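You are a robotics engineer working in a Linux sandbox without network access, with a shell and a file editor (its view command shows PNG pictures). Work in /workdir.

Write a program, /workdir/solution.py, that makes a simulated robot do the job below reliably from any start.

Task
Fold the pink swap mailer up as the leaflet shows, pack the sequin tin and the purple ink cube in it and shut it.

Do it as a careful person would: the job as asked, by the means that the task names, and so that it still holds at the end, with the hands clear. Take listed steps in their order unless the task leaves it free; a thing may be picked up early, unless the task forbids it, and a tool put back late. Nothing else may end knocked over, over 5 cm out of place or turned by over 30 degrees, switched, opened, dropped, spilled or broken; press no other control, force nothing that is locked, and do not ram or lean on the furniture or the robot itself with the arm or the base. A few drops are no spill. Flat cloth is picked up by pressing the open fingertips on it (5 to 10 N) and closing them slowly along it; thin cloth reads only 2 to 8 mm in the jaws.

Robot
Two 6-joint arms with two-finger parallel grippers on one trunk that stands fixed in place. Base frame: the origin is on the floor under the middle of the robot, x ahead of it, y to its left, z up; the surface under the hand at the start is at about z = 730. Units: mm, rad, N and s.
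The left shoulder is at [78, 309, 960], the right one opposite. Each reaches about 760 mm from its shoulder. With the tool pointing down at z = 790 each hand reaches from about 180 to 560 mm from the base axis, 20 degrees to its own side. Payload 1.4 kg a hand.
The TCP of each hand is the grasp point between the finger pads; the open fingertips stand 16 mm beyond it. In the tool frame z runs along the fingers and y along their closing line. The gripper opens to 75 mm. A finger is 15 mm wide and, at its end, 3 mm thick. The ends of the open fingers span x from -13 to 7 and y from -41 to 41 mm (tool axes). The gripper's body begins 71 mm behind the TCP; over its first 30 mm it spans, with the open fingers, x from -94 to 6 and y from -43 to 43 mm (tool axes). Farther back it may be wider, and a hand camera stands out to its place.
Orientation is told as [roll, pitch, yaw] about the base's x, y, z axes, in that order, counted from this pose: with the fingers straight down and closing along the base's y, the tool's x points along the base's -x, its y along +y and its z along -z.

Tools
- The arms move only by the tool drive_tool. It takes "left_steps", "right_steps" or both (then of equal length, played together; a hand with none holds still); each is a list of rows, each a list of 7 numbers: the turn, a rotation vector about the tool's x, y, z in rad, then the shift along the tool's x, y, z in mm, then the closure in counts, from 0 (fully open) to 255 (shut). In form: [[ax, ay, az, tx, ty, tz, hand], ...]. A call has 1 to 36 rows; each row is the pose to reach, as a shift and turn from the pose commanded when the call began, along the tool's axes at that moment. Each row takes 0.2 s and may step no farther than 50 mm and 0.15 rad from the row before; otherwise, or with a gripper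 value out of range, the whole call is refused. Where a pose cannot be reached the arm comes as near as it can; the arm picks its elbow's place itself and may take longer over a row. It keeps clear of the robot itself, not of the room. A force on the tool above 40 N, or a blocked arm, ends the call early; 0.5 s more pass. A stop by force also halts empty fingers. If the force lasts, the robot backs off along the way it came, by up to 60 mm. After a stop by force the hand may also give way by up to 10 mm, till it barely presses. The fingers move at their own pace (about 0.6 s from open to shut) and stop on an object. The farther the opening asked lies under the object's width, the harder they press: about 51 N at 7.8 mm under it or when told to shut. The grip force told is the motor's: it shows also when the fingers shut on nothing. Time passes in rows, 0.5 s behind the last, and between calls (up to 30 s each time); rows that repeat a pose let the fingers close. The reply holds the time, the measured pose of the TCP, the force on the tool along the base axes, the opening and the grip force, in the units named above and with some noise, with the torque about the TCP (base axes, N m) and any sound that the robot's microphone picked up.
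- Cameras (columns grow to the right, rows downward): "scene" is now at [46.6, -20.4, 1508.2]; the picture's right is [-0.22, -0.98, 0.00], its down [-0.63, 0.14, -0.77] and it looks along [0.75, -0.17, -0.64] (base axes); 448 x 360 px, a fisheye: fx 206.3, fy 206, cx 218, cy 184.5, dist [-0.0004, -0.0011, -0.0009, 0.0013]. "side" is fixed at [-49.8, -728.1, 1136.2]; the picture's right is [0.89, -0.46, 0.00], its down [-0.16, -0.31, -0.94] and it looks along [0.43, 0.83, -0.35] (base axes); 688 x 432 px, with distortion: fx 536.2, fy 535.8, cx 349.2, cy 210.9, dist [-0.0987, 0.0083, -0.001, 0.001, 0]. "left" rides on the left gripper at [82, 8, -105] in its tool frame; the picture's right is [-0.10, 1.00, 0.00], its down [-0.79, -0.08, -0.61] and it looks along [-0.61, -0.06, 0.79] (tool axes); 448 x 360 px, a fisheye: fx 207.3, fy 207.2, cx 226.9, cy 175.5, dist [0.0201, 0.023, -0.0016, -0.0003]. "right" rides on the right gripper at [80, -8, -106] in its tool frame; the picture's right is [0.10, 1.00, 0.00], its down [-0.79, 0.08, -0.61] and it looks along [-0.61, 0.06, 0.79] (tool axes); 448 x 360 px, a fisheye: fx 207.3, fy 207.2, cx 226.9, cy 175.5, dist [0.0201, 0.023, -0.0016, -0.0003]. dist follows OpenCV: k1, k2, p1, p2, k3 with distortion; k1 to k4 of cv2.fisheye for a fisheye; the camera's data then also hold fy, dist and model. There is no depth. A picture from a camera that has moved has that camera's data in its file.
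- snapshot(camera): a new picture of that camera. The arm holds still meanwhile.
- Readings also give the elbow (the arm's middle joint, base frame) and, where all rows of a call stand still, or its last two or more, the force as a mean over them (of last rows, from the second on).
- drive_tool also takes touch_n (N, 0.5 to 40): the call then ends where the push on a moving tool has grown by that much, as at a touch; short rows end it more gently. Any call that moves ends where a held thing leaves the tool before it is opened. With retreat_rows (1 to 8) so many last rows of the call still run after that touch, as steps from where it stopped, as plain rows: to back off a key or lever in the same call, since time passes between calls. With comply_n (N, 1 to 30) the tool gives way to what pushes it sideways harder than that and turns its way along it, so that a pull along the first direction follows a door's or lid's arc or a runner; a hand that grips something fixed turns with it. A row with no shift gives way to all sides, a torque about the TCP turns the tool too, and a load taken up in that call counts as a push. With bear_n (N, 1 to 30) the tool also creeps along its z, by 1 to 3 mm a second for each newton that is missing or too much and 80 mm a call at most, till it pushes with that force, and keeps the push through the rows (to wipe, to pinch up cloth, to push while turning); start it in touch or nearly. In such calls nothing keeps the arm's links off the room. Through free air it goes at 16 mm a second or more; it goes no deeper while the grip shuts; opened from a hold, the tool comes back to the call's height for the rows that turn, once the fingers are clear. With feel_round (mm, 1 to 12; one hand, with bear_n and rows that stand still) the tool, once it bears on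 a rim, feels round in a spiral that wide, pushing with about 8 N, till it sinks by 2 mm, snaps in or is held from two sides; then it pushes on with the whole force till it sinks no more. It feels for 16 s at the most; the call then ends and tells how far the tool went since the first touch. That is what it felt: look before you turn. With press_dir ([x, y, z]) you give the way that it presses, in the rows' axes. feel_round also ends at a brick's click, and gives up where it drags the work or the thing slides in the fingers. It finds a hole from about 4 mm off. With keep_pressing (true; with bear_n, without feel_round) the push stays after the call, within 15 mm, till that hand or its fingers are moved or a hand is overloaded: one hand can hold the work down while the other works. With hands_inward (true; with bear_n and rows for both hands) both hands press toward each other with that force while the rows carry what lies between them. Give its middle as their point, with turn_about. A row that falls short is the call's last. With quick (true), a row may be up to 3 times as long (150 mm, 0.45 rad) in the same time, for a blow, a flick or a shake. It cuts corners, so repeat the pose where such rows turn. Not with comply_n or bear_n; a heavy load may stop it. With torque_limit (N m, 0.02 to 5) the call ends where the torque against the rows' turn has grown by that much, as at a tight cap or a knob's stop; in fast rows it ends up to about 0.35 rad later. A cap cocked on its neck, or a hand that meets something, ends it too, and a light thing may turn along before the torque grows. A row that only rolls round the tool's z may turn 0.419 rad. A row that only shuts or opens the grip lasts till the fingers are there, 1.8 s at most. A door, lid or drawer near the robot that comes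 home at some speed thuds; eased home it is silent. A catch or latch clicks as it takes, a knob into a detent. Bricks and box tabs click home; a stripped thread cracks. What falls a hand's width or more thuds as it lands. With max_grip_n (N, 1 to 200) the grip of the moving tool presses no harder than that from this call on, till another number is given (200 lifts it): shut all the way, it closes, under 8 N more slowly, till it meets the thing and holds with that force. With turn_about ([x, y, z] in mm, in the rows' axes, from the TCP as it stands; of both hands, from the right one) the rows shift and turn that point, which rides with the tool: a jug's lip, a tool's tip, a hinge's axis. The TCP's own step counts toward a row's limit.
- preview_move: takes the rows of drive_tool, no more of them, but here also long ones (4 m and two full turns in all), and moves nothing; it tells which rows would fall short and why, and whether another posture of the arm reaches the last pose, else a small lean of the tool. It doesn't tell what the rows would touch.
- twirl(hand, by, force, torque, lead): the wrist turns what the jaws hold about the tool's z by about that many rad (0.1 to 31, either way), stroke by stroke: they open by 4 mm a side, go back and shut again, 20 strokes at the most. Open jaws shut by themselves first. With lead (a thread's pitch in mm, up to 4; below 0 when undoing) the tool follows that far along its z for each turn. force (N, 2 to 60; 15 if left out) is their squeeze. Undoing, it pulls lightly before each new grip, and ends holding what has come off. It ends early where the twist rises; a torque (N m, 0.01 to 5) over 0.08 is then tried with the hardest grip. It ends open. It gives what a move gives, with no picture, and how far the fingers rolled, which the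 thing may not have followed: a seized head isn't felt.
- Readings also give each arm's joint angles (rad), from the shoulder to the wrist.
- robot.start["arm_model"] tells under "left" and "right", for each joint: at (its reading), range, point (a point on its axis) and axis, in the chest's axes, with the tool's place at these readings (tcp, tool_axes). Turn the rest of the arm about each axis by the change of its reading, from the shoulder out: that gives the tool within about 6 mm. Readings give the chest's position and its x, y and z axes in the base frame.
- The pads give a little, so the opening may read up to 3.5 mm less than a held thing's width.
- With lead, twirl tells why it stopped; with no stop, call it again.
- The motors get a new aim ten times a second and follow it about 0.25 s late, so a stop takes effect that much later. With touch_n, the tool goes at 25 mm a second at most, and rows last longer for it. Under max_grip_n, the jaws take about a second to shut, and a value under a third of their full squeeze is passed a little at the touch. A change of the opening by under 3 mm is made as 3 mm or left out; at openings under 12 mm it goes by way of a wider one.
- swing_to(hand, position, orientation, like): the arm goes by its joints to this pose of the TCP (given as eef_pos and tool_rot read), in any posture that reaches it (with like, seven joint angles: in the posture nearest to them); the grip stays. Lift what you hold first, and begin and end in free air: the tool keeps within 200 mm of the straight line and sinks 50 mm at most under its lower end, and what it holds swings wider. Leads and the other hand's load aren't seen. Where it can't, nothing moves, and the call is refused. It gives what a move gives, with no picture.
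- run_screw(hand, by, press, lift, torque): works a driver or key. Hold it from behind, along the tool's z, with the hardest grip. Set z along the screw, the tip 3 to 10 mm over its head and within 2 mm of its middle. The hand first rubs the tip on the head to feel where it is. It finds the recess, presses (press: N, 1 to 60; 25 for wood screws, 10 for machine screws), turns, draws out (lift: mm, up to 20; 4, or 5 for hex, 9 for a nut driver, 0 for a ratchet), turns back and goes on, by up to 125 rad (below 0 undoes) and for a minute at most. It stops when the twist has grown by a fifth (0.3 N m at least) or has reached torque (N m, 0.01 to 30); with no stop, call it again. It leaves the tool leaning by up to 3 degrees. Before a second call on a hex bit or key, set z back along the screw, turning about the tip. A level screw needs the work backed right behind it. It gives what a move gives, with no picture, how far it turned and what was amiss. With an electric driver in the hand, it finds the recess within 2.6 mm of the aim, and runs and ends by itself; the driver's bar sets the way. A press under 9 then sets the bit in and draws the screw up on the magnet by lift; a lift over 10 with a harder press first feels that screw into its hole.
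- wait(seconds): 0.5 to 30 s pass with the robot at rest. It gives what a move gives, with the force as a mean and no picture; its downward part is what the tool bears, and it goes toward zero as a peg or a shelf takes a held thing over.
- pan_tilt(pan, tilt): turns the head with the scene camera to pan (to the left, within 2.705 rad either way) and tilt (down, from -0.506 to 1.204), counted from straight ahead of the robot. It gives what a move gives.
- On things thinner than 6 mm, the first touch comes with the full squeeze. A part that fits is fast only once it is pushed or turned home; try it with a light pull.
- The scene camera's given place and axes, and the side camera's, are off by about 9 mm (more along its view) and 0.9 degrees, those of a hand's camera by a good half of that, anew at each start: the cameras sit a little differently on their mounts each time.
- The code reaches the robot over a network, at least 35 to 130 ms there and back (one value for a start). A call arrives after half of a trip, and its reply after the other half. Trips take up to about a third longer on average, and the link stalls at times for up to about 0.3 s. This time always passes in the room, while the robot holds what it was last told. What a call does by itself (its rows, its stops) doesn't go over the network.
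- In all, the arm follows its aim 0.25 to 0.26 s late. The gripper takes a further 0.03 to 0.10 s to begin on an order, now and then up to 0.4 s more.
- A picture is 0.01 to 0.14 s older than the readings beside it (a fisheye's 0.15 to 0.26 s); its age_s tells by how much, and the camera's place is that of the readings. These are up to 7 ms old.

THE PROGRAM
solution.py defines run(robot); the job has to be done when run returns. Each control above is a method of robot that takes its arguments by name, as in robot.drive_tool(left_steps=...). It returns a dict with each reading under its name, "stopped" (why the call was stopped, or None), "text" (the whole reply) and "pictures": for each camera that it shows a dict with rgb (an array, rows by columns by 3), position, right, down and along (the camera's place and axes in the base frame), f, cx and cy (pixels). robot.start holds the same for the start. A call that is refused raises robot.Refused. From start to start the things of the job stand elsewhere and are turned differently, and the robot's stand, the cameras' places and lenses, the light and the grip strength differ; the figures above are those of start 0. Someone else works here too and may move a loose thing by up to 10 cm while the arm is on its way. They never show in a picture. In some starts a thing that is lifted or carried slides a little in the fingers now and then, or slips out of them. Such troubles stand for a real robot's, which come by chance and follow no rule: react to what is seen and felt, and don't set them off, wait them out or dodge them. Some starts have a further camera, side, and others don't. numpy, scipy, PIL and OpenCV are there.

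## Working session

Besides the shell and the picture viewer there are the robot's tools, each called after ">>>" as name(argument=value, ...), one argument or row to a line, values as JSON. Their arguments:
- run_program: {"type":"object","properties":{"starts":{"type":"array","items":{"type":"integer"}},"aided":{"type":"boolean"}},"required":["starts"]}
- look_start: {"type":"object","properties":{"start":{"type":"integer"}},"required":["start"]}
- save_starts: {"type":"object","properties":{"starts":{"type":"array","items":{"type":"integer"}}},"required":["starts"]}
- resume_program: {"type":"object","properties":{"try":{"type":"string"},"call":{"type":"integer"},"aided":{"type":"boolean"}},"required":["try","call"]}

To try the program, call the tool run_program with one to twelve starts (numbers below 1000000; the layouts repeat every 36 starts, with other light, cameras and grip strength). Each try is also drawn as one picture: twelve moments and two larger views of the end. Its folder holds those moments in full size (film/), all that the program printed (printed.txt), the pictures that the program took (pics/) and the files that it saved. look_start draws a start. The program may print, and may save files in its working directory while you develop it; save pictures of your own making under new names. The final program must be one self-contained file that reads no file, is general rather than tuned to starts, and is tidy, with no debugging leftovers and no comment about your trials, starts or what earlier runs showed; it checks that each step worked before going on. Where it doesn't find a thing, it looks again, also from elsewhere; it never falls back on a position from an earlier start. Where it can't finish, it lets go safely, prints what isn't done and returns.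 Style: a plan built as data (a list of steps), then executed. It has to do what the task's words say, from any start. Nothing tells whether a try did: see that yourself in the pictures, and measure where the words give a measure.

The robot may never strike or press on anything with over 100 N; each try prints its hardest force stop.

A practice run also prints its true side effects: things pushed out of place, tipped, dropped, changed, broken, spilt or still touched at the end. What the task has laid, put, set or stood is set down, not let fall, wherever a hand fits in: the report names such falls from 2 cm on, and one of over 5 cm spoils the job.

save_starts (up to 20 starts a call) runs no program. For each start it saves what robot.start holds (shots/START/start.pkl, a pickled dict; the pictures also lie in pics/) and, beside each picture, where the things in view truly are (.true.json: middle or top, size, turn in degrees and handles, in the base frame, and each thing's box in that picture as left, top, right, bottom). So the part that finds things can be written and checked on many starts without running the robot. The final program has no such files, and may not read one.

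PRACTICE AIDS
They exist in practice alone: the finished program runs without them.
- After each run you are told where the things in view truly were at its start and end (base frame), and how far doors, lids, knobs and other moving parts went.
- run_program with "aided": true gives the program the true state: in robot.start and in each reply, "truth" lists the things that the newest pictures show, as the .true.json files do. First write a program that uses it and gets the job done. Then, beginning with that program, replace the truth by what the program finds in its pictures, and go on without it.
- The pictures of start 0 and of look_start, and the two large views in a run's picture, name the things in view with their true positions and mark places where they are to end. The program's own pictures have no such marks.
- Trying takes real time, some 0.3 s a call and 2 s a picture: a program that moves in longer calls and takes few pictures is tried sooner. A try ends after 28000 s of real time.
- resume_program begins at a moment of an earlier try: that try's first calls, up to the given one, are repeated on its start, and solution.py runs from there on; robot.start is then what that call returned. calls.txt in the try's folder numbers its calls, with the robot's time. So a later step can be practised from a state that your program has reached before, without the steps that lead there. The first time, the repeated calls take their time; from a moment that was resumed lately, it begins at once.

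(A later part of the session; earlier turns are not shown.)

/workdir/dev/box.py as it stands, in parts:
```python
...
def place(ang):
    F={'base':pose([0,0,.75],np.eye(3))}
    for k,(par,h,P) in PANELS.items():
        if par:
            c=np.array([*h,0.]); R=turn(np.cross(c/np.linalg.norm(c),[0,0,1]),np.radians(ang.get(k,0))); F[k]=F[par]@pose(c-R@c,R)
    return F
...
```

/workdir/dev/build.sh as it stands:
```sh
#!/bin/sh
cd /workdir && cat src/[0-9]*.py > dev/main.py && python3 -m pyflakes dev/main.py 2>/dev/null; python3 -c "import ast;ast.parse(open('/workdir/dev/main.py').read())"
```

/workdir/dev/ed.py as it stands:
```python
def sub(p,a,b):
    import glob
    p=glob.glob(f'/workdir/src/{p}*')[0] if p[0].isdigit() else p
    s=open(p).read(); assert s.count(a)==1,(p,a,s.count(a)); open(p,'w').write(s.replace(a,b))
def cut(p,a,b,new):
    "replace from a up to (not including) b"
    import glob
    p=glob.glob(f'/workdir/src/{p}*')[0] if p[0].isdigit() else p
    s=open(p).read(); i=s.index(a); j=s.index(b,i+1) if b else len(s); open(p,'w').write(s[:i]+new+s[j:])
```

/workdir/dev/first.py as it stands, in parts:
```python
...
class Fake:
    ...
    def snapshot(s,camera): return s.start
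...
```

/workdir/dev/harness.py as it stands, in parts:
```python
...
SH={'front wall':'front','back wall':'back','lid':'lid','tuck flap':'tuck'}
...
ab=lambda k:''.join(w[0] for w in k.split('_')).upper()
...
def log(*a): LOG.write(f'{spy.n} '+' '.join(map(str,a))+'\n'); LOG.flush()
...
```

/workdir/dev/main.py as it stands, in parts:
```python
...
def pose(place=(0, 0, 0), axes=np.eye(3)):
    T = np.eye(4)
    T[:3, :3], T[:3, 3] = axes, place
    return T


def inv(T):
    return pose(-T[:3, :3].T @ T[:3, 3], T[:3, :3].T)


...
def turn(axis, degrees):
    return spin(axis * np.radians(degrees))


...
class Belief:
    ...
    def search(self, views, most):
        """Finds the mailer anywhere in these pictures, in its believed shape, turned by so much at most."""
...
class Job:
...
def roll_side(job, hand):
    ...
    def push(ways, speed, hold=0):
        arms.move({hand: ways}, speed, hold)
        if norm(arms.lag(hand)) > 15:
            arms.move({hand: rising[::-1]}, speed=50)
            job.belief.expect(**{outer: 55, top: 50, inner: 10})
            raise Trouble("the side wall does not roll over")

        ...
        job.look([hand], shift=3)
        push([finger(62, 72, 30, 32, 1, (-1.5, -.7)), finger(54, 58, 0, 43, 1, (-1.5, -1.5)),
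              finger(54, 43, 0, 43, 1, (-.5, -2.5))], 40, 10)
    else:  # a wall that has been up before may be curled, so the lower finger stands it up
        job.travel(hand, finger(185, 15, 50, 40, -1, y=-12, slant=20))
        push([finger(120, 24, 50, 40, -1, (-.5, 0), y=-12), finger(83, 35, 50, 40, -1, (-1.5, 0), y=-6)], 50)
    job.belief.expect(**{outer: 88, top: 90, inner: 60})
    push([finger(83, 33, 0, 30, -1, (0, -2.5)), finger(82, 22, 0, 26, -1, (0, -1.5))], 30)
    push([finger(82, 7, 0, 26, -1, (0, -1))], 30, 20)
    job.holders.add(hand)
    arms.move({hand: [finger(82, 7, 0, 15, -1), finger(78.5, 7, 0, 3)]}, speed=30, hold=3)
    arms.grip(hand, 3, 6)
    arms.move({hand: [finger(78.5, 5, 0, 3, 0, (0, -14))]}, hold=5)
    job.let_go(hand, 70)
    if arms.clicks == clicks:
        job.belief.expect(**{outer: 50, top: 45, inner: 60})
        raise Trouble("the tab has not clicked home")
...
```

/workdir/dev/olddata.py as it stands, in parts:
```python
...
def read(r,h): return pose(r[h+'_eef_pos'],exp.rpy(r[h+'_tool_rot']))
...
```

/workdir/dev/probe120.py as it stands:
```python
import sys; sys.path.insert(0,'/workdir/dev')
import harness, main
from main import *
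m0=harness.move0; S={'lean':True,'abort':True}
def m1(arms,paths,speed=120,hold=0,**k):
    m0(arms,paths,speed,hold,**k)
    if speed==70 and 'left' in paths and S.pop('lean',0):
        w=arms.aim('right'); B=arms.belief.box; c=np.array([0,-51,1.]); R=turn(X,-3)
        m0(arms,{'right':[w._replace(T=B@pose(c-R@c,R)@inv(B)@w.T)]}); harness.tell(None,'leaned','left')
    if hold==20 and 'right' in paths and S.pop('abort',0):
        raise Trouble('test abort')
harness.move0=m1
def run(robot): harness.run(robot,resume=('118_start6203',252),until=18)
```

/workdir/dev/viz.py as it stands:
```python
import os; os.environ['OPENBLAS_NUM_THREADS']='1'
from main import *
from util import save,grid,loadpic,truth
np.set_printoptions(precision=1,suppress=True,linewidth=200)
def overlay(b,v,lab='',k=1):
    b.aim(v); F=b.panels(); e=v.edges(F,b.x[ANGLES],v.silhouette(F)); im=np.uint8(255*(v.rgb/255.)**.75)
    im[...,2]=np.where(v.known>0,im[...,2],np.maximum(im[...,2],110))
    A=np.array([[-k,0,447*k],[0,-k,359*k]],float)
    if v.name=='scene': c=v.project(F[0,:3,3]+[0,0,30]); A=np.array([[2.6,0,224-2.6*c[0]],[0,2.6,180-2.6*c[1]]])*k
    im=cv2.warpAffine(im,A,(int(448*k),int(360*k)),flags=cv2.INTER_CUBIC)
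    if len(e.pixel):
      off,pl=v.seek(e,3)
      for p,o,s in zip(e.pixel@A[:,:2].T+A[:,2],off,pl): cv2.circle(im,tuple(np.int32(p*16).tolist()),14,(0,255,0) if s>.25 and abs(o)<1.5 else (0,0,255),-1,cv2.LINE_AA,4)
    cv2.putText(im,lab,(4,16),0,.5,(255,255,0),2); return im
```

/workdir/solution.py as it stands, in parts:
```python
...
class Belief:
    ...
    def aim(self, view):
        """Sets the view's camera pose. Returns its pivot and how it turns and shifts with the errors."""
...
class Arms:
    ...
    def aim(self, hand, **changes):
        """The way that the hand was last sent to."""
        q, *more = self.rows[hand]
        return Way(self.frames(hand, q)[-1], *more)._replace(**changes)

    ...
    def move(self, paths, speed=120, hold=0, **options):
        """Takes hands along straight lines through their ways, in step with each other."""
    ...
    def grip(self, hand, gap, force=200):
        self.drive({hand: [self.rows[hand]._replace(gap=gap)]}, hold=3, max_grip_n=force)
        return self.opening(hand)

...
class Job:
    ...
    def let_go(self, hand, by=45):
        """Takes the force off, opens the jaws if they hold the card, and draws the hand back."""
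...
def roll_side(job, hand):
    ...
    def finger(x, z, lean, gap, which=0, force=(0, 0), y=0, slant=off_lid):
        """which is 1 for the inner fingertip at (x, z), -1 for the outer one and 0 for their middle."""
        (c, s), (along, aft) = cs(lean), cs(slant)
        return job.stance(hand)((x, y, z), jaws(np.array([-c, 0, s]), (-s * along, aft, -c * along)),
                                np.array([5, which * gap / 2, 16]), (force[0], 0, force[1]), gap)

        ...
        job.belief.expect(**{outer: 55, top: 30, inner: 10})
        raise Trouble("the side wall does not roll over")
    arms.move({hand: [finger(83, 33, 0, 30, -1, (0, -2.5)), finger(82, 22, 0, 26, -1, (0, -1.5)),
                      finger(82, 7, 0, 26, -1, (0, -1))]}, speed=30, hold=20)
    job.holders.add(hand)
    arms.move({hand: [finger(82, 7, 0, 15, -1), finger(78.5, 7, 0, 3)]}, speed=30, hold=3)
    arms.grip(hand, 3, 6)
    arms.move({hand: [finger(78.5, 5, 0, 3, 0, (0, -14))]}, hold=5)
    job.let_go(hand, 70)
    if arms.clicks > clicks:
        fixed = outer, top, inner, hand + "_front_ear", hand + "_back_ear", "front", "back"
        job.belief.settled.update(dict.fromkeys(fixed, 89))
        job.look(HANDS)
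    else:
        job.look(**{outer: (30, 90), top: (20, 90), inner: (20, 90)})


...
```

>>> resume_program(
  try="118_start6203",
  call=252,
  aided=true,
)

```text
start 6203: the program ran to its end; ended at 680 s after 123 calls; force stops 0; side effects: swap box front is still touched; swap box left inner is still touched; picture: runs/122_start6203/film.png
truly, at the start (base frame, mm): pink swap mailer middle [296.0, -14.0, 731.0], turned -94.0 degrees; sequin tin middle [311.0, -447.0, 739.0], turned -111.0 degrees; pink swap mailer inside top [300.0, -15.0, 732.0], turned -94.0 degrees; purple ink cube middle [434.0, 153.0, 739.0], turned -171.0 degrees; pink swap mailer right inner wall middle [285.0, -171.0, 731.0], turned to -0.0 degrees (shut 90.0, open 0.0); pink swap mailer right wall top middle [287.0, -145.0, 731.0], turned to -0.0 degrees (shut 90.0, open 0.0); teal pennant middle [282.0, 485.0, 738.0], turned -90.0 degrees; pink swap mailer right back ear middle [362.0, -119.0, 731.0], turned to 0.0 degrees (shut 90.0, open 0.0); pink swap mailer right outer wall middle [289.0, -119.0, 731.0], turned to -0.0 degrees (shut 90.0, open 0.0); purple pennant middle [352.0, 460.0, 738.0], turned -90.0 degrees; pink swap mailer right lid wing middle [440.0, -115.0, 731.0], turned to 0.0 degrees (shut 90.0, open 0.0); yellow pennant middle [352.0, 535.0, 738.0], turned -90.0 degrees; pink swap mailer right front ear middle [216.0, -109.0, 731.0], turned to -0.0 degrees (shut 90.0, open 0.0); letter r sticker middle [422.0, 485.0, 738.0], turned -90.0 degrees; beige release board middle [387.0, 532.0, 732.0], turned -90.0 degrees; pink pennant middle [282.0, 585.0, 738.0], turned -90.0 degrees
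truly, at the end (base frame, mm): pink swap mailer middle [426.0, 6.0, 732.0], turned -89.0 degrees; sequin tin middle [311.0, -447.0, 739.0], turned -111.0 degrees; pink swap mailer inside top [430.0, 6.0, 733.0], turned -89.0 degrees; purple ink cube middle [514.0, 322.0, 739.0], turned -179.0 degrees; pink swap mailer right front ear middle [397.0, -75.0, 755.0], turned to 86.2 degrees (shut 90.0, open 0.0); pink swap mailer left inner wall middle [425.0, 90.0, 782.0], turned to 65.2 degrees (shut 90.0, open 0.0); pink swap mailer left front ear middle [395.0, 85.0, 755.0], turned to 87.2 degrees (shut 90.0, open 0.0); pink swap mailer front wall middle [374.0, 5.0, 756.0], turned to 88.0 degrees (shut 90.0, open 0.0); pink swap mailer left wall top middle [425.0, 113.0, 774.0], turned to 44.8 degrees (shut 90.0, open 0.0); pink swap mailer left outer wall middle [425.0, 100.0, 752.0], turned to 55.9 degrees (shut 90.0, open 0.0); pink swap mailer right outer wall middle [427.0, -99.0, 732.0], turned to 0.6 degrees (shut 90.0, open 0.0); pink swap mailer left back ear middle [456.0, 87.0, 756.0], turned to 84.2 degrees (shut 90.0, open 0.0); pink swap mailer right back ear middle [459.0, -76.0, 755.0], turned to 81.7 degrees (shut 90.0, open 0.0); pink swap mailer right wall top middle [428.0, -126.0, 732.0], turned to 0.4 degrees (shut 90.0, open 0.0); pink swap mailer left lid wing middle [485.0, 96.0, 831.0], turned to 0.0 degrees (shut 90.0, open 0.0); pink swap mailer back wall middle [479.0, 6.0, 755.0], turned to 85.2 degrees (shut 90.0, open 0.0)
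truly, parts that move: pink swap mailer right inner wall turns from 90 (shut) to 0 (open) degrees: -0 at the start, -0 to -0 on the way, -0 at the end; pink swap mailer right wall top turns from 90 (shut) to 0 (open) degrees: -0 at the start, -0 to 0.4 on the way, 0.4 at the end; pink swap mailer right back ear turns from 90 (shut) to 0 (open) degrees: 0 at the start, 0 to 81.8 on the way, 81.7 at the end; pink swap mailer right outer wall turns from 90 (shut) to 0 (open) degrees: -0 at the start, -0 to 0.6 on the way, 0.6 at the end; pink swap mailer right lid wing turns from 90 (shut) to 0 (open) degrees: 0 at the start, 0 to 0 on the way, 0 at the end; pink swap mailer right front ear turns from 90 (shut) to 0 (open) degrees: -0 at the start, -0 to 86.3 on the way, 86.2 at the end; pink swap mailer front wall turns from 90 (shut) to 0 (open) degrees: 90 at the start, 53.5 to 92.1 on the way, 88 at the end; pink swap mailer left inner wall turns from 90 (shut) to 0 (open) degrees: -0 at the start, -0.2 to 109.4 on the way, 65.2 at the end
276 roll the left side wall over and lock it: the tab has not clicked home
309 roll the left side wall over and lock it: the tab has not clicked home
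342 roll the left side wall over and lock it: the tab has not clicked home
375 roll the left side wall over and lock it: the tab has not clicked home
FAILED 17 roll the left side wall over and lock it
```

```bash
cd /workdir && cp dev/sol_112.py solution.py; grep -E "STEP|PRINT|HEARD|TRUE|push|TROUBLE|look carry|END" runs/122_start6203/log.txt | cut -c1-200; python3 dev/dry.py "range(0,18)" 1 q | tail
```

```text
252 STEP 17 roll the left side wall over and lock it
265 TRUE leaned ([427.0, 7.0, 732.0], -89.0, 1) LI=6 RFE=86 LT=7 F=92 RO=0 LW=0 RBE=82 RT=0 B=86
268 move push:1544 l lag [-2.8  4.5 -0.3] F [ 0.3 -0.6  1.7] g 43.7
269 move push:1544 l lag [ 2.8  1.8 -2.9] F [ 0.6 -0.4  2.3] g 24.3
270 move push:1544 l lag [ 1.6 -1.2 -2.9] F [ 0.3 -0.1  0.8] g 24.1
276 PRINT roll the left side wall over and lock it: the tab has not clicked home
286 look carry_out:1863 lrs [0.95] [436.  -2. -86.] d [ -7.3 -10.   -0.5]  F=55 B=87 L=-2 T=-0 LFE=89 LBE=85 LO=53 LT=36/44! LI=67/63 RFE=89 RBE=84 
301 move push:1544 l lag [-0.9  5.7  1.9] F [-1.7  0.5 -1.1] g 40.0
302 move push:1544 l lag [3.3 4.6 3. ] F [1.7 1.  0.3] g 25.2
303 move push:1544 l lag [1.5 2.9 0.2] F [-0.3 -0.5  0.9] g 25.2
309 PRINT roll the left side wall over and lock it: the tab has not clicked home
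319 look carry_out:1863 lrs [0.94] [434.  -1. -87.] d [ -6.3 -10.6  -1.1]  F=55 B=87 L=-2 T=0 LFE=87 LBE=86 LO=52 LT=36/44! LI=68/64 RFE=88 RBE=84 
334 move push:1544 l lag [-0.8  4.5  3.1] F [-1.4 -0.9 -0.7] g 40.0
335 move push:1544 l lag [1.  4.5 2.8] F [-0.4 -2.   0.6] g 23.0
336 move push:1544 l lag [0.6 2.9 1. ] F [-0.1 -0.8  1.3] g 25.8
342 PRINT roll the left side wall over and lock it: the tab has not clicked home
352 look carry_out:1863 lrs [0.93] [434.  -2. -87.] d [ -6.5 -10.3  -0.6]  F=55 B=86 L=-1 T=-1 LFE=89 LBE=82 LO=52 LT=35/44! LI=68/64 RFE=88 RBE=85 
367 move push:1544 l lag [-0.9  5.2  3.5] F [-1.  -0.9 -0.5] g 40.0
368 move push:1544 l lag [1.6 4.9 0.9] F [-1.5 -0.   0.1] g 25.5
369 move push:1544 l lag [1.5 2.8 0.6] F [-0.5 -0.7  0.3] g 25.5
375 PRINT roll the left side wall over and lock it: the tab has not clicked home
375 END sim 680 real 314 cpu 13 pics 31
```

```bash
cd /workdir; cat > /tmp/clk.py <<'E'
import glob,re
import numpy as np
R=[]
for f in sorted(glob.glob('runs/*/log.txt'),key=lambda f:int(f.split('/')[1].split('_')[0])):
    run=int(f.split('/')[1].split('_')[0])
    if run<75: continue
    L=[l for l in open(f).read().split('\n') if 'TRUE' not in l]; side=''
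    for i,l in enumerate(L):
        if 'STEP' in l: side='L' if 'left side' in l else 'R' if 'right side' in l else ''
        m=re.search(r'move roll_side:\d+ . lag \[([^\]]*)\] F \[([^\]]*)\] g ([\d.]+)$',l)
        if side and m and 4<float(m[3])<9 and 'let_go' in L[i+1]:
            click='HEARD' in L[i-1]; p=re.search(r'lag \[([^\]]*)\] F \[([^\]]*)\] g ([\d.]+)$',L[i-1-click])
            A=lambda s:np.array(s.split(),float)
            R.append((f.split('/')[1],side,click,7-A(p[1])[2],5-A(m[1])[2],A(m[2])[2],float(p[3]),float(m[3]),A(p[2])[2]))
C=np.array([r[3:] for r in R if r[2]]); print(len(C),'clicks: zsqueeze, zpush, Fz, g1, g2, Fz at squeeze'); print(np.percentile(C,[0,5,25,50,75,95,100],axis=0).round(1))
for r in R:
    if not r[2] or r[3]<6: print(r[:3],np.round(r[3:],1))
E
python3 /tmp/clk.py
```

```text
123 clicks: zsqueeze, zpush, Fz, g1, g2, Fz at squeeze
[[ 7.9 -1.1  8.   5.7  6.2  0. ]
 [ 9.   0.8  9.   5.7  6.2  0.4]
 [10.4  2.2  9.7  5.8  6.2  1.2]
 [11.   3.3 10.6  5.9  6.3  1.9]
 [11.6  5.2 11.6  5.9  6.4  2.8]
 [12.3  6.5 13.2  6.   6.5  3.9]
 [13.3  7.8 13.9  6.1  6.5  5.7]]
('118_start6203', 'L', False) [49.3 42.5 30.   5.4  5.6 17.5]
('120_start6203', 'L', False) [ 7.4  0.9 11.9  5.8  6.1  1.5]
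('120_start6203', 'L', False) [ 5.5  0.9 12.5  5.8  6.1  3.2]
('120_start6203', 'L', False) [ 5.2  0.7 10.3  5.8  6.1  1.1]
('122_start6203', 'L', False) [ 8.6  1.1 10.7  5.8  6.1  1.9]
('122_start6203', 'L', False) [ 6.2  0.9 10.5  5.8  6.1  1.9]
('122_start6203', 'L', False) [ 5.4  0.8 10.9  5.8  6.1  0.3]
('122_start6203', 'L', False) [ 5.2  0.7 10.9  5.8  6.1  0.8]
```

```bash
cd /workdir && cat > /tmp/e.py <<'E'
import sys; sys.path.insert(0,'/workdir/dev')
from ed import *
cut('86','    push([finger(82, 7, 0, 26, -1, (0, -1))], 30, 20)','    job.let_go(hand, 70)\n    if arms.clicks ==','''    push([finger(82, 8, 0, 26, -1, (0, -1))], 30, 20)
    job.holders.add(hand)
    for height, force in ((8, 14), (14, 16), (16, 20)):  # the light grip slides down, and must not reach the floor
        arms.move({hand: [finger(82, height, 0, 15, -1), finger(78.5, height, 0, 3)]}, speed=30, hold=3)
        arms.grip(hand, 3, force / 2 - 1)
        arms.move({hand: [finger(78.5, height - 3, 0, 3, 0, (0, -force))]}, hold=5)
        if arms.clicks > clicks:
            break
        arms.move({hand: [arms.aim(hand, force=0 * Z)]})
        arms.grip(hand, 15)
''')
E
python3 /tmp/e.py && sh dev/build.sh && cp dev/probe120.py solution.py
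```

```text
(no output)
```

>>> resume_program(
  try="118_start6203",
  call=252,
  aided=true,
)

```text
start 6203: the program ran to its end; ended at 637 s after 102 calls; force stops 0; side effects: swap box front is still touched; picture: runs/123_start6203/film.png
truly, at the start (base frame, mm): pink swap mailer middle [296.0, -14.0, 731.0], turned -94.0 degrees; sequin tin middle [311.0, -447.0, 739.0], turned -111.0 degrees; pink swap mailer inside top [300.0, -15.0, 732.0], turned -94.0 degrees; purple ink cube middle [434.0, 153.0, 739.0], turned -171.0 degrees; pink swap mailer right inner wall middle [285.0, -171.0, 731.0], turned to -0.0 degrees (shut 90.0, open 0.0); pink swap mailer right wall top middle [287.0, -145.0, 731.0], turned to -0.0 degrees (shut 90.0, open 0.0); teal pennant middle [282.0, 485.0, 738.0], turned -90.0 degrees; pink swap mailer right back ear middle [362.0, -119.0, 731.0], turned to 0.0 degrees (shut 90.0, open 0.0); pink swap mailer right outer wall middle [289.0, -119.0, 731.0], turned to -0.0 degrees (shut 90.0, open 0.0); purple pennant middle [352.0, 460.0, 738.0], turned -90.0 degrees; pink swap mailer right lid wing middle [440.0, -115.0, 731.0], turned to 0.0 degrees (shut 90.0, open 0.0); yellow pennant middle [352.0, 535.0, 738.0], turned -90.0 degrees; pink swap mailer right front ear middle [216.0, -109.0, 731.0], turned to -0.0 degrees (shut 90.0, open 0.0); letter r sticker middle [422.0, 485.0, 738.0], turned -90.0 degrees; beige release board middle [387.0, 532.0, 732.0], turned -90.0 degrees; pink pennant middle [282.0, 585.0, 738.0], turned -90.0 degrees
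truly, at the end (base frame, mm): pink swap mailer middle [431.0, 13.0, 731.0], turned -89.0 degrees; sequin tin middle [311.0, -447.0, 739.0], turned -111.0 degrees; pink swap mailer inside top [435.0, 13.0, 732.0], turned -89.0 degrees; purple ink cube middle [514.0, 322.0, 739.0], turned -179.0 degrees; pink swap mailer left front ear middle [399.0, 91.0, 754.0], turned to 89.4 degrees (shut 90.0, open 0.0); pink swap mailer right wall top middle [432.0, -66.0, 779.0], turned to 88.5 degrees (shut 90.0, open 0.0); pink swap mailer right front ear middle [403.0, -66.0, 754.0], turned to 89.4 degrees (shut 90.0, open 0.0); pink swap mailer left wall top middle [429.0, 92.0, 779.0], turned to 87.8 degrees (shut 90.0, open 0.0); pink swap mailer left inner wall middle [429.0, 89.0, 756.0], turned to 91.3 degrees (shut 90.0, open 0.0); pink swap mailer front wall middle [379.0, 12.0, 755.0], turned to 88.8 degrees (shut 90.0, open 0.0); pink swap mailer left outer wall middle [429.0, 94.0, 755.0], turned to 89.4 degrees (shut 90.0, open 0.0); pink swap mailer right inner wall middle [432.0, -63.0, 756.0], turned to 90.6 degrees (shut 90.0, open 0.0); pink swap mailer right outer wall middle [433.0, -68.0, 755.0], turned to 89.4 degrees (shut 90.0, open 0.0); pink swap mailer right back ear middle [462.0, -65.0, 754.0], turned to 89.4 degrees (shut 90.0, open 0.0); pink swap mailer right lid wing middle [486.0, -76.0, 831.0], turned to 0.0 degrees (shut 90.0, open 0.0); pink swap mailer back wall middle [482.0, 14.0, 755.0], turned to 89.2 degrees (shut 90.0, open 0.0)
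truly, parts that move: pink swap mailer right inner wall turns from 90 (shut) to 0 (open) degrees: -0 at the start, -0 to 104.1 on the way, 90.6 at the end; pink swap mailer right wall top turns from 90 (shut) to 0 (open) degrees: -0 at the start, -0 to 102.3 on the way, 88.5 at the end; pink swap mailer right back ear turns from 90 (shut) to 0 (open) degrees: 0 at the start, 0 to 89.6 on the way, 89.4 at the end; pink swap mailer right outer wall turns from 90 (shut) to 0 (open) degrees: -0 at the start, -0 to 90.1 on the way, 89.4 at the end; pink swap mailer right lid wing turns from 90 (shut) to 0 (open) degrees: 0 at the start, 0 to 0 on the way, 0 at the end; pink swap mailer right front ear turns from 90 (shut) to 0 (open) degrees: -0 at the start, -0 to 89.6 on the way, 89.4 at the end; pink swap mailer front wall turns from 90 (shut) to 0 (open) degrees: 90 at the start, 75.1 to 92.1 on the way, 88.8 at the end; pink swap mailer left inner wall turns from 90 (shut) to 0 (open) degrees: -0 at the start, -0.2 to 107.7 on the way, 91.3 at the end
318 roll the right side wall over and lock it: test abort
```

```bash
cd /workdir && cp dev/sol_112.py solution.py; grep -E "STEP|PRINT|HEARD|TRUE|push|roll_side:157|TROUBLE|look carry|END" runs/123_start6203/log.txt | cut -c1-200
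```

```text
252 STEP 17 roll the left side wall over and lock it
265 TRUE leaned ([427.0, 8.0, 732.0], -89.0, 1) LI=6 RFE=86 LT=7 F=92 RO=0 LW=0 RBE=82 RT=0 B=86
268 move push:1544 l lag [-3.   3.7 -0.4] F [-0.1 -0.1  1.7] g 43.9
269 move push:1544 l lag [ 1.4  2.6 -2. ] F [-0.2 -0.1  0.8] g 26.2
270 move push:1544 l lag [ 1.  -0.3 -2.8] F [ 0.5 -0.2  0.8] g 26.2
271 move roll_side:1572 l lag [-0.7 -3.1 -2.5] F [0.4 0.3 3.3] g 5.8
273 move roll_side:1574 l lag [-0.9  1.4  4. ] F [0.3 0.9 9.2] g 6.3
274 move roll_side:1577 l lag [-1.  -1.4  1.8] F [-1.1 -0.4  0.1] g 6.3
276 move roll_side:1572 l lag [0.9 2.2 4.7] F [-0.   0.2  0.5] g 6.0
278 move roll_side:1574 l lag [0.2 9.  9.9] F [ 1.2  0.4 10.2] g 6.3
279 move roll_side:1577 l lag [2.1 4.  7.3] F [0.6 1.  0.9] g 6.3
281 HEARD click
281 move roll_side:1572 l lag [1.6 1.4 5. ] F [ 0.9  1.9 -0.5] g 6.0
283 move roll_side:1574 l lag [ 1.7  8.6 12.5] F [ 1.3  2.  11.7] g 6.1
289 STEP 18 roll the right side wall over and lock it
316 move push:1544 r lag [ 2.   3.1 -0. ] F [ 0.4 -0.9  1.7] g 43.7
317 move push:1544 r lag [ 0.4  0.1 -2.5] F [ 0.1 -0.3  2.1] g 25.8
318 move push:1544 TROUBLE test abort
318 PRINT roll the right side wall over and lock it: test abort
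328 look carry_out:1868 lrs [0.96] [426.  24. -95.] d [-4.  -9.9 -1.2]  L=-2 T=-0 RFE=89 RBE=86 RO=52 RT=49 RI=40 
343 move push:1544 r lag [1.7 3.  0.5] F [ 1.  -0.6 -1.1] g 40.5
344 move push:1544 r lag [0.9 2.5 0.8] F [-1.  -0.6  1. ] g 26.5
345 move push:1544 r lag [ 0.9  0.  -2. ] F [ 0.1 -0.5  1.2] g 25.7
346 move roll_side:1572 r lag [ 1.5 -1.2 -2.4] F [-0.6 -0.2  2.1] g 6.0
348 HEARD click
348 move roll_side:1574 r lag [0.7 2.9 3.1] F [-1.7  1.3 10.4] g 6.3
354 END sim 637 real 337 cpu 7 pics 24
```

```bash
cd /workdir && cat > solution.py <<'E'
import sys; sys.path.insert(0,'/workdir/dev')
import harness, main
from main import *
m0=harness.move0; S={'lean':True}
def tell(lab):
    spy=harness.spy; spy.T={}; spy.snapshot(camera='left'); m=spy.T.get('pink swap mailer')
    harness.log('TRUE',lab,m and (m['centre'],m['tilt']),' '.join(sorted(f"{harness.ab(harness.SH[n[17:]])}={t['now']:.1f}" for n,t in spy.T.items() if n[17:] in harness.SH and 'now' in t and 'right' not in n)))
def m1(arms,paths,speed=120,hold=0,**k):
    m0(arms,paths,speed,hold,**k)
    if speed==70 and 'left' in paths and S.pop('lean',0):
        w=arms.aim('right'); B=arms.belief.box; c=np.array([0,-51,1.]); R=turn(X,-3)
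        m0(arms,{'right':[w._replace(T=B@pose(c-R@c,R)@inv(B)@w.T)]}); harness.tell(None,'leaned','left')
    if hold in (3,5,20): tell(f'hold{hold}')
harness.move0=m1
def run(robot): harness.run(robot,resume=('118_start6203',252),until=17)
E
```

```text
(no output)
```

>>> resume_program(
  try="118_start6203",
  call=252,
  aided=true,
)

```text
start 6203: the program ran to its end; ended at 532 s after 44 calls; force stops 0; side effects: swap box front is still touched; picture: runs/124_start6203/film.png
truly, at the start (base frame, mm): pink swap mailer middle [296.0, -14.0, 731.0], turned -94.0 degrees; sequin tin middle [311.0, -447.0, 739.0], turned -111.0 degrees; pink swap mailer inside top [300.0, -15.0, 732.0], turned -94.0 degrees; purple ink cube middle [434.0, 153.0, 739.0], turned -171.0 degrees; pink swap mailer right inner wall middle [285.0, -171.0, 731.0], turned to -0.0 degrees (shut 90.0, open 0.0); pink swap mailer right wall top middle [287.0, -145.0, 731.0], turned to -0.0 degrees (shut 90.0, open 0.0); teal pennant middle [282.0, 485.0, 738.0], turned -90.0 degrees; pink swap mailer right back ear middle [362.0, -119.0, 731.0], turned to 0.0 degrees (shut 90.0, open 0.0); pink swap mailer right outer wall middle [289.0, -119.0, 731.0], turned to -0.0 degrees (shut 90.0, open 0.0); purple pennant middle [352.0, 460.0, 738.0], turned -90.0 degrees; pink swap mailer right lid wing middle [440.0, -115.0, 731.0], turned to 0.0 degrees (shut 90.0, open 0.0); yellow pennant middle [352.0, 535.0, 738.0], turned -90.0 degrees; pink swap mailer right front ear middle [216.0, -109.0, 731.0], turned to -0.0 degrees (shut 90.0, open 0.0); letter r sticker middle [422.0, 485.0, 738.0], turned -90.0 degrees; beige release board middle [387.0, 532.0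, 732.0], turned -90.0 degrees; pink pennant middle [282.0, 585.0, 738.0], turned -90.0 degrees
truly, at the end (base frame, mm): pink swap mailer middle [427.0, 8.0, 732.0], turned -89.0 degrees; sequin tin middle [311.0, -447.0, 739.0], turned -111.0 degrees; pink swap mailer inside top [431.0, 8.0, 733.0], turned -89.0 degrees; purple ink cube middle [514.0, 322.0, 739.0], turned -179.0 degrees; pink swap mailer right front ear middle [401.0, -72.0, 754.0], turned to 86.2 degrees (shut 90.0, open 0.0); pink swap mailer left wall top middle [427.0, 87.0, 780.0], turned to 87.8 degrees (shut 90.0, open 0.0); pink swap mailer front wall middle [377.0, 7.0, 756.0], turned to 91.6 degrees (shut 90.0, open 0.0); pink swap mailer left front ear middle [398.0, 86.0, 754.0], turned to 89.4 degrees (shut 90.0, open 0.0); pink swap mailer left inner wall middle [426.0, 84.0, 757.0], turned to 91.4 degrees (shut 90.0, open 0.0); pink swap mailer left outer wall middle [426.0, 89.0, 756.0], turned to 89.4 degrees (shut 90.0, open 0.0); pink swap mailer right outer wall middle [429.0, -97.0, 732.0], turned to 0.3 degrees (shut 90.0, open 0.0); pink swap mailer right back ear middle [459.0, -73.0, 754.0], turned to 81.7 degrees (shut 90.0, open 0.0); pink swap mailer left back ear middle [456.0, 87.0, 755.0], turned to 89.4 degrees (shut 90.0, open 0.0); pink swap mailer left lid wing middle [482.0, 99.0, 831.0], turned to 0.0 degrees (shut 90.0, open 0.0); pink swap mailer right wall top middle [430.0, -123.0, 732.0], turned to 0.4 degrees (shut 90.0, open 0.0); pink swap mailer back wall middle [480.0, 9.0, 755.0], turned to 88.1 degrees (shut 90.0, open 0.0)
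truly, parts that move: pink swap mailer right inner wall turns from 90 (shut) to 0 (open) degrees: -0 at the start, -0 to -0 on the way, -0 at the end; pink swap mailer right wall top turns from 90 (shut) to 0 (open) degrees: -0 at the start, -0 to 0.4 on the way, 0.4 at the end; pink swap mailer right back ear turns from 90 (shut) to 0 (open) degrees: 0 at the start, 0 to 81.8 on the way, 81.7 at the end; pink swap mailer right outer wall turns from 90 (shut) to 0 (open) degrees: -0 at the start, -0 to 0.3 on the way, 0.3 at the end; pink swap mailer right lid wing turns from 90 (shut) to 0 (open) degrees: 0 at the start, 0 to 0 on the way, 0 at the end; pink swap mailer right front ear turns from 90 (shut) to 0 (open) degrees: -0 at the start, -0 to 86.3 on the way, 86.2 at the end; pink swap mailer front wall turns from 90 (shut) to 0 (open) degrees: 90 at the start, 74.1 to 92.1 on the way, 91.6 at the end; pink swap mailer left inner wall turns from 90 (shut) to 0 (open) degrees: -0 at the start, -0.1 to 107.6 on the way, 91.4 at the end
```

```bash
cd /workdir && cp solution.py dev/probe124.py; cp dev/sol_112.py solution.py; grep -E "STEP|PRINT|HEARD|TRUE|roll_side:157|TROUBLE|look carry|END" runs/124_start6203/log.txt | cut -c1-200
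```

```text
252 STEP 17 roll the left side wall over and lock it
265 TRUE leaned ([428.0, 7.0, 732.0], -89.0, 1) LI=6 RFE=86 LT=7 F=92 RO=0 LW=0 RBE=82 RT=0 B=86
271 TRUE hold20 ([429.0, 7.0, 732.0], 1) B=86.4 F=91.6 LBE=89.5 LFE=89.5 LI=52.9 LO=89.9 LT=101.3 LW=0.0
273 TRUE hold3 ([431.0, 4.0, 732.0], 1) B=86.4 F=91.6 LBE=89.6 LFE=89.6 LI=107.6 LO=90.1 LT=72.7 LW=0.0
273 move roll_side:1572 l lag [-0.7 -2.9 -1.8] F [0.1 0.8 2.4] g 5.8
276 TRUE hold5 ([431.0, 4.0, 732.0], 1) B=86.4 F=91.6 LBE=89.5 LFE=89.5 LI=98.3 LO=89.7 LT=82.2 LW=0.0
276 move roll_side:1574 l lag [-0.6  1.9  4. ] F [ 0.6  0.4 10.3] g 6.3
277 move roll_side:1577 l lag [-0.5 -1.8  1.6] F [-0.1  1.1 -0.6] g 6.3
280 TRUE hold3 ([430.0, 6.0, 732.0], 1) B=86.4 F=91.6 LBE=89.4 LFE=89.5 LI=97.5 LO=89.6 LT=83.0 LW=0.0
280 move roll_side:1572 l lag [1.  2.  4.1] F [1.2 0.8 0.3] g 6.0
283 TRUE hold5 ([430.0, 6.0, 732.0], 0) B=86.4 F=91.6 LBE=89.4 LFE=89.5 LI=95.8 LO=89.5 LT=84.7 LW=0.0
283 move roll_side:1574 l lag [1.3 8.7 9.8] F [0.4 1.8 9.9] g 6.3
284 move roll_side:1577 l lag [1.9 5.  6.9] F [ 0.6  0.8 -0.7] g 6.3
287 TRUE hold3 ([429.0, 7.0, 732.0], 1) B=86.3 F=91.6 LBE=89.5 LFE=89.5 LI=94.7 LO=90.0 LT=85.9 LW=0.0
287 move roll_side:1572 l lag [1.5 2.2 5.4] F [ 0.1  0.9 -0.2] g 6.0
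289 HEARD click
290 TRUE hold5 ([429.0, 7.0, 732.0], 0) B=87.6 F=91.6 LBE=89.5 LFE=89.5 LI=92.1 LO=89.7 LT=88.5 LW=0.0
290 move roll_side:1574 l lag [ 2.5  8.1 12.4] F [ 0.7  2.6 12.2] g 6.1
296 END sim 532 real 179 cpu 2 pics 13
```

```bash
cd /workdir && cat > /tmp/e.py <<'E'
import sys; sys.path.insert(0,'/workdir/dev')
from ed import *
sub('86','''    for height, force in ((8, 14), (14, 16), (16, 20)):  # the light grip slides down, and must not reach the floor
''','''    for height, force in ((8, 15), (15, 21), (17, 27)):  # a light grip slides down the wall and drags the tab along
''')
E
python3 /tmp/e.py && sh dev/build.sh && awk 'length>120' dev/main.py | wc -l; python3 dev/dry.py "range(0,18)" 1 q | tail -5; cp dev/main.py dev/sol_125.py; cp dev/main.py solution.py
```

```text
0
```

>>> run_program(
  starts=[6203,7020,7057,7094,7131,7168,7205,7242,7279,7316,7353,7390],
)

```text
start 6203: the program ran to its end; ended at 936 s after 514 calls; force stops 0; side effects: none; picture: runs/125_start6203/film.png
truly, at the start (base frame, mm): pink swap mailer middle [296.0, -14.0, 731.0], turned -94.0 degrees; sequin tin middle [311.0, -447.0, 739.0], turned -111.0 degrees; pink swap mailer inside top [300.0, -15.0, 732.0], turned -94.0 degrees; purple ink cube middle [434.0, 153.0, 739.0], turned -171.0 degrees; pink swap mailer right inner wall middle [285.0, -171.0, 731.0], turned to -0.0 degrees (shut 90.0, open 0.0); pink swap mailer right wall top middle [287.0, -145.0, 731.0], turned to -0.0 degrees (shut 90.0, open 0.0); teal pennant middle [282.0, 485.0, 738.0], turned -90.0 degrees; pink swap mailer right back ear middle [362.0, -119.0, 731.0], turned to 0.0 degrees (shut 90.0, open 0.0); pink swap mailer right outer wall middle [289.0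, -119.0, 731.0], turned to -0.0 degrees (shut 90.0, open 0.0); purple pennant middle [352.0, 460.0, 738.0], turned -90.0 degrees; pink swap mailer right lid wing middle [440.0, -115.0, 731.0], turned to 0.0 degrees (shut 90.0, open 0.0); yellow pennant middle [352.0, 535.0, 738.0], turned -90.0 degrees; pink swap mailer right front ear middle [216.0, -109.0, 731.0], turned to -0.0 degrees (shut 90.0, open 0.0); letter r sticker middle [422.0, 485.0, 738.0], turned -90.0 degrees; beige release board middle [387.0, 532.0, 732.0], turned -90.0 degrees; pink pennant middle [282.0, 585.0, 738.0], turned -90.0 degrees
truly, at the end (base frame, mm): pink swap mailer middle [445.0, 12.0, 731.0], turned -102.0 degrees; sequin tin middle [428.0, -15.0, 741.0], turned -75.0 degrees; pink swap mailer inside top [449.0, 11.0, 732.0], turned -102.0 degrees; purple ink cube middle [447.0, 34.0, 741.0], turned 168.0 degrees; teal pennant middle [282.0, 485.0, 738.0], turned -90.0 degrees; purple pennant middle [352.0, 460.0, 738.0], turned -90.0 degrees; yellow pennant middle [352.0, 535.0, 738.0], turned -90.0 degrees; letter r sticker middle [422.0, 485.0, 738.0], turned -90.0 degrees; beige release board middle [387.0, 532.0, 732.0], turned -90.0 degrees; pink pennant middle [282.0, 585.0, 738.0], turned -90.0 degrees; letter t sticker middle [492.0, 460.0, 738.0], turned -90.0 degrees; letter c sticker middle [422.0, 585.0, 738.0], turned -90.0 degrees; letter u sticker middle [492.0, 535.0, 738.0], turned -90.0 degrees; pink swap mailer right wall top middle [428.0, -65.0, 779.0], turned to 88.6 degrees (shut 90.0, open 0.0); pink swap mailer left front ear middle [432.0, 95.0, 754.0], turned to 89.4 degrees (shut 90.0, open 0.0); pink swap mailer right outer wall middle [427.0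, -67.0, 755.0], turned to 89.4 degrees (shut 90.0, open 0.0)
truly, parts that move: pink swap mailer right inner wall turns from 90 (shut) to 0 (open) degrees: -0 at the start, -0 to 108.3 on the way, 90.6 at the end; pink swap mailer right wall top turns from 90 (shut) to 0 (open) degrees: -0 at the start, -0 to 103.6 on the way, 88.6 at the end; pink swap mailer right back ear turns from 90 (shut) to 0 (open) degrees: 0 at the start, -57.8 to 146.4 on the way, 89.4 at the end; pink swap mailer right outer wall turns from 90 (shut) to 0 (open) degrees: -0 at the start, -0 to 90.5 on the way, 89.4 at the end; pink swap mailer right lid wing turns from 90 (shut) to 0 (open) degrees: 0 at the start, 0 to 168.9 on the way, 98.8 at the end; pink swap mailer right front ear turns from 90 (shut) to 0 (open) degrees: -0 at the start, -0 to 154 on the way, 89.4 at the end; pink swap mailer left inner wall turns from 90 (shut) to 0 (open) degrees: -0 at the start, -0.3 to 108.6 on the way, 90.6 at the end; pink swap mailer back wall turns from 90 (shut) to 0 (open) degrees: -0 at the start, -0 to 157.8 on the way, 91.4 at the end
The mailer is folded, packed and shut.

start 7020: the program ran to its end; ended at 954 s after 505 calls; force stops 0; side effects: none; picture: runs/125_start7020/film.png
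truly, at the start (base frame, mm): pink swap mailer middle [412.0, -37.0, 731.0], turned 48.0 degrees; sequin tin middle [276.0, -311.0, 739.0], turned 41.0 degrees; pink swap mailer inside top [409.0, -35.0, 732.0], turned 48.0 degrees; purple ink cube middle [468.0, 210.0, 739.0], turned -111.0 degrees; pink swap mailer right lid wing middle [361.0, 131.0, 731.0], turned to 0.0 degrees (shut 90.0, open 0.0); pink swap mailer right back ear middle [425.0, 86.0, 731.0], turned to 0.0 degrees (shut 90.0, open 0.0); pink swap mailer lid middle [302.0, 63.0, 731.0], turned to -0.0 degrees (shut 90.0, open 0.0); pink swap mailer tuck flap middle [250.0, 111.0, 731.0], turned to -0.0 degrees (shut 90.0, open 0.0); pink swap mailer back wall middle [357.0, 13.0, 731.0], turned to -0.0 degrees (shut 90.0, open 0.0); pink swap mailer right outer wall middle [483.0, 40.0, 731.0], turned to -0.0 degrees (shut 90.0, open 0.0); pink swap mailer right wall top middle [501.0, 60.0, 731.0], turned to -0.0 degrees (shut 90.0, open 0.0); pink swap mailer right inner wall middle [518.0, 79.0, 731.0], turned to -0.0 degrees (shut 90.0, open 0.0); pink swap mailer left inner wall middle [307.0, -153.0, 731.0], turned to -0.0 degrees (shut 90.0, open 0.0); pink swap mailer left wall top middle [324.0, -134.0, 731.0], turned to -0.0 degrees (shut 90.0, open 0.0); pink swap mailer left lid wing middle [240.0, -2.0, 731.0], turned to 0.0 degrees (shut 90.0, open 0.0); pink swap mailer left outer wall middle [342.0, -115.0, 731.0], turned to -0.0 degrees (shut 90.0, open 0.0)
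truly, at the end (base frame, mm): pink swap mailer middle [417.0, 12.0, 731.0], turned -93.0 degrees; sequin tin middle [409.0, -14.0, 741.0], turned 107.0 degrees; pink swap mailer inside top [421.0, 12.0, 732.0], turned -93.0 degrees; purple ink cube middle [414.0, 37.0, 741.0], turned -94.0 degrees; purple pennant middle [352.0, 460.0, 738.0], turned -90.0 degrees; teal pennant middle [282.0, 485.0, 738.0], turned -90.0 degrees; yellow pennant middle [352.0, 535.0, 738.0], turned -90.0 degrees; letter r sticker middle [422.0, 485.0, 738.0], turned -90.0 degrees; beige release board middle [387.0, 532.0, 732.0], turned -90.0 degrees; pink pennant middle [282.0, 585.0, 738.0], turned -90.0 degrees; letter t sticker middle [492.0, 460.0, 738.0], turned -90.0 degrees; letter c sticker middle [422.0, 585.0, 738.0], turned -90.0 degrees; letter u sticker middle [492.0, 535.0, 738.0], turned -90.0 degrees; pink swap mailer left wall top middle [422.0, 91.0, 779.0], turned to 89.6 degrees (shut 90.0, open 0.0); pink swap mailer left front ear middle [392.0, 92.0, 754.0], turned to 89.4 degrees (shut 90.0, open 0.0); pink swap mailer left outer wall middle [422.0, 93.0, 755.0], turned to 89.4 degrees (shut 90.0, open 0.0)
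truly, parts that move: pink swap mailer right lid wing turns from 90 (shut) to 0 (open) degrees: 0 at the start, 0 to 164.9 on the way, 96.4 at the end; pink swap mailer right back ear turns from 90 (shut) to 0 (open) degrees: 0 at the start, -57.3 to 147.3 on the way, 89.4 at the end; pink swap mailer lid turns from 90 (shut) to 0 (open) degrees: -0 at the start, -28.8 to 90.9 on the way, 90.9 at the end; pink swap mailer tuck flap turns from 90 (shut) to 0 (open) degrees: -0 at the start, -10.7 to 121.7 on the way, 88.6 at the end; pink swap mailer back wall turns from 90 (shut) to 0 (open) degrees: -0 at the start, -0.1 to 158.1 on the way, 91.5 at the end; pink swap mailer right outer wall turns from 90 (shut) to 0 (open) degrees: -0 at the start, -0 to 90 on the way, 89.4 at the end; pink swap mailer right wall top turns from 90 (shut) to 0 (open) degrees: -0 at the start, -0 to 100.9 on the way, 88.7 at the end; pink swap mailer right inner wall turns from 90 (shut) to 0 (open) degrees: -0 at the start, -0 to 107.2 on the way, 90.4 at the end
The mailer is folded, packed and shut.

start 7057: the program ran to its end; ended at 932 s after 514 calls; force stops 0; side effects: none; picture: runs/125_start7057/film.png
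truly, at the start (base frame, mm): pink swap mailer middle [507.0, -92.0, 731.0], turned -25.0 degrees; sequin tin middle [376.0, -281.0, 739.0], turned -133.0 degrees; pink swap mailer inside top [509.0, -88.0, 732.0], turned -25.0 degrees; purple ink cube middle [418.0, 294.0, 739.0], turned -170.0 degrees; pink swap mailer left front ear middle [385.0, -116.0, 731.0], turned to -0.0 degrees (shut 90.0, open 0.0); pink swap mailer left inner wall middle [365.0, -25.0, 731.0], turned to -0.0 degrees (shut 90.0, open 0.0); pink swap mailer front wall middle [475.0, -160.0, 731.0], turned to 0.0 degrees (shut 90.0, open 0.0); pink swap mailer left wall top middle [388.0, -36.0, 731.0], turned to -0.0 degrees (shut 90.0, open 0.0); pink swap mailer left back ear middle [447.0, 17.0, 731.0], turned to 0.0 degrees (shut 90.0, open 0.0); pink swap mailer left outer wall middle [412.0, -47.0, 731.0], turned to -0.0 degrees (shut 90.0, open 0.0); pink swap mailer left lid wing middle [490.0, 83.0, 731.0], turned to 0.0 degrees (shut 90.0, open 0.0); pink swap mailer right front ear middle [566.0, -201.0, 731.0], turned to -0.0 degrees (shut 90.0, open 0.0); pink swap mailer back wall middle [539.0, -24.0, 731.0], turned to -0.0 degrees (shut 90.0, open 0.0); pink swap mailer lid middle [570.0, 43.0, 731.0], turned to -0.0 degrees (shut 90.0, open 0.0); pink swap mailer right outer wall middle [602.0, -137.0, 731.0], turned to -0.0 degrees (shut 90.0, open 0.0); pink swap mailer right wall top middle [626.0, -148.0, 731.0], turned to -0.0 degrees (shut 90.0, open 0.0)
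truly, at the end (base frame, mm): pink swap mailer middle [426.0, 5.0, 731.0], turned -90.0 degrees; sequin tin middle [418.0, -21.0, 741.0], turned -122.0 degrees; pink swap mailer inside top [430.0, 5.0, 732.0], turned -90.0 degrees; purple ink cube middle [425.0, 29.0, 741.0], turned -180.0 degrees; teal pennant middle [382.0, 535.0, 738.0], turned -90.0 degrees; purple pennant middle [452.0, 510.0, 738.0], turned -90.0 degrees; yellow pennant middle [452.0, 585.0, 738.0], turned -90.0 degrees; pink pennant middle [382.0, 635.0, 738.0], turned -90.0 degrees; letter r sticker middle [522.0, 535.0, 738.0], turned -90.0 degrees; beige release board middle [487.0, 582.0, 732.0], turned -90.0 degrees; letter t sticker middle [592.0, 510.0, 738.0], turned -90.0 degrees; pink swap mailer left wall top middle [427.0, 84.0, 779.0], turned to 89.3 degrees (shut 90.0, open 0.0); letter c sticker middle [522.0, 635.0, 738.0], turned -90.0 degrees; pink swap mailer left front ear middle [397.0, 84.0, 754.0], turned to 89.4 degrees (shut 90.0, open 0.0); pink swap mailer left outer wall middle [427.0, 86.0, 755.0], turned to 89.4 degrees (shut 90.0, open 0.0); pink swap mailer right wall top middle [426.0, -73.0, 779.0], turned to 88.7 degrees (shut 90.0, open 0.0)
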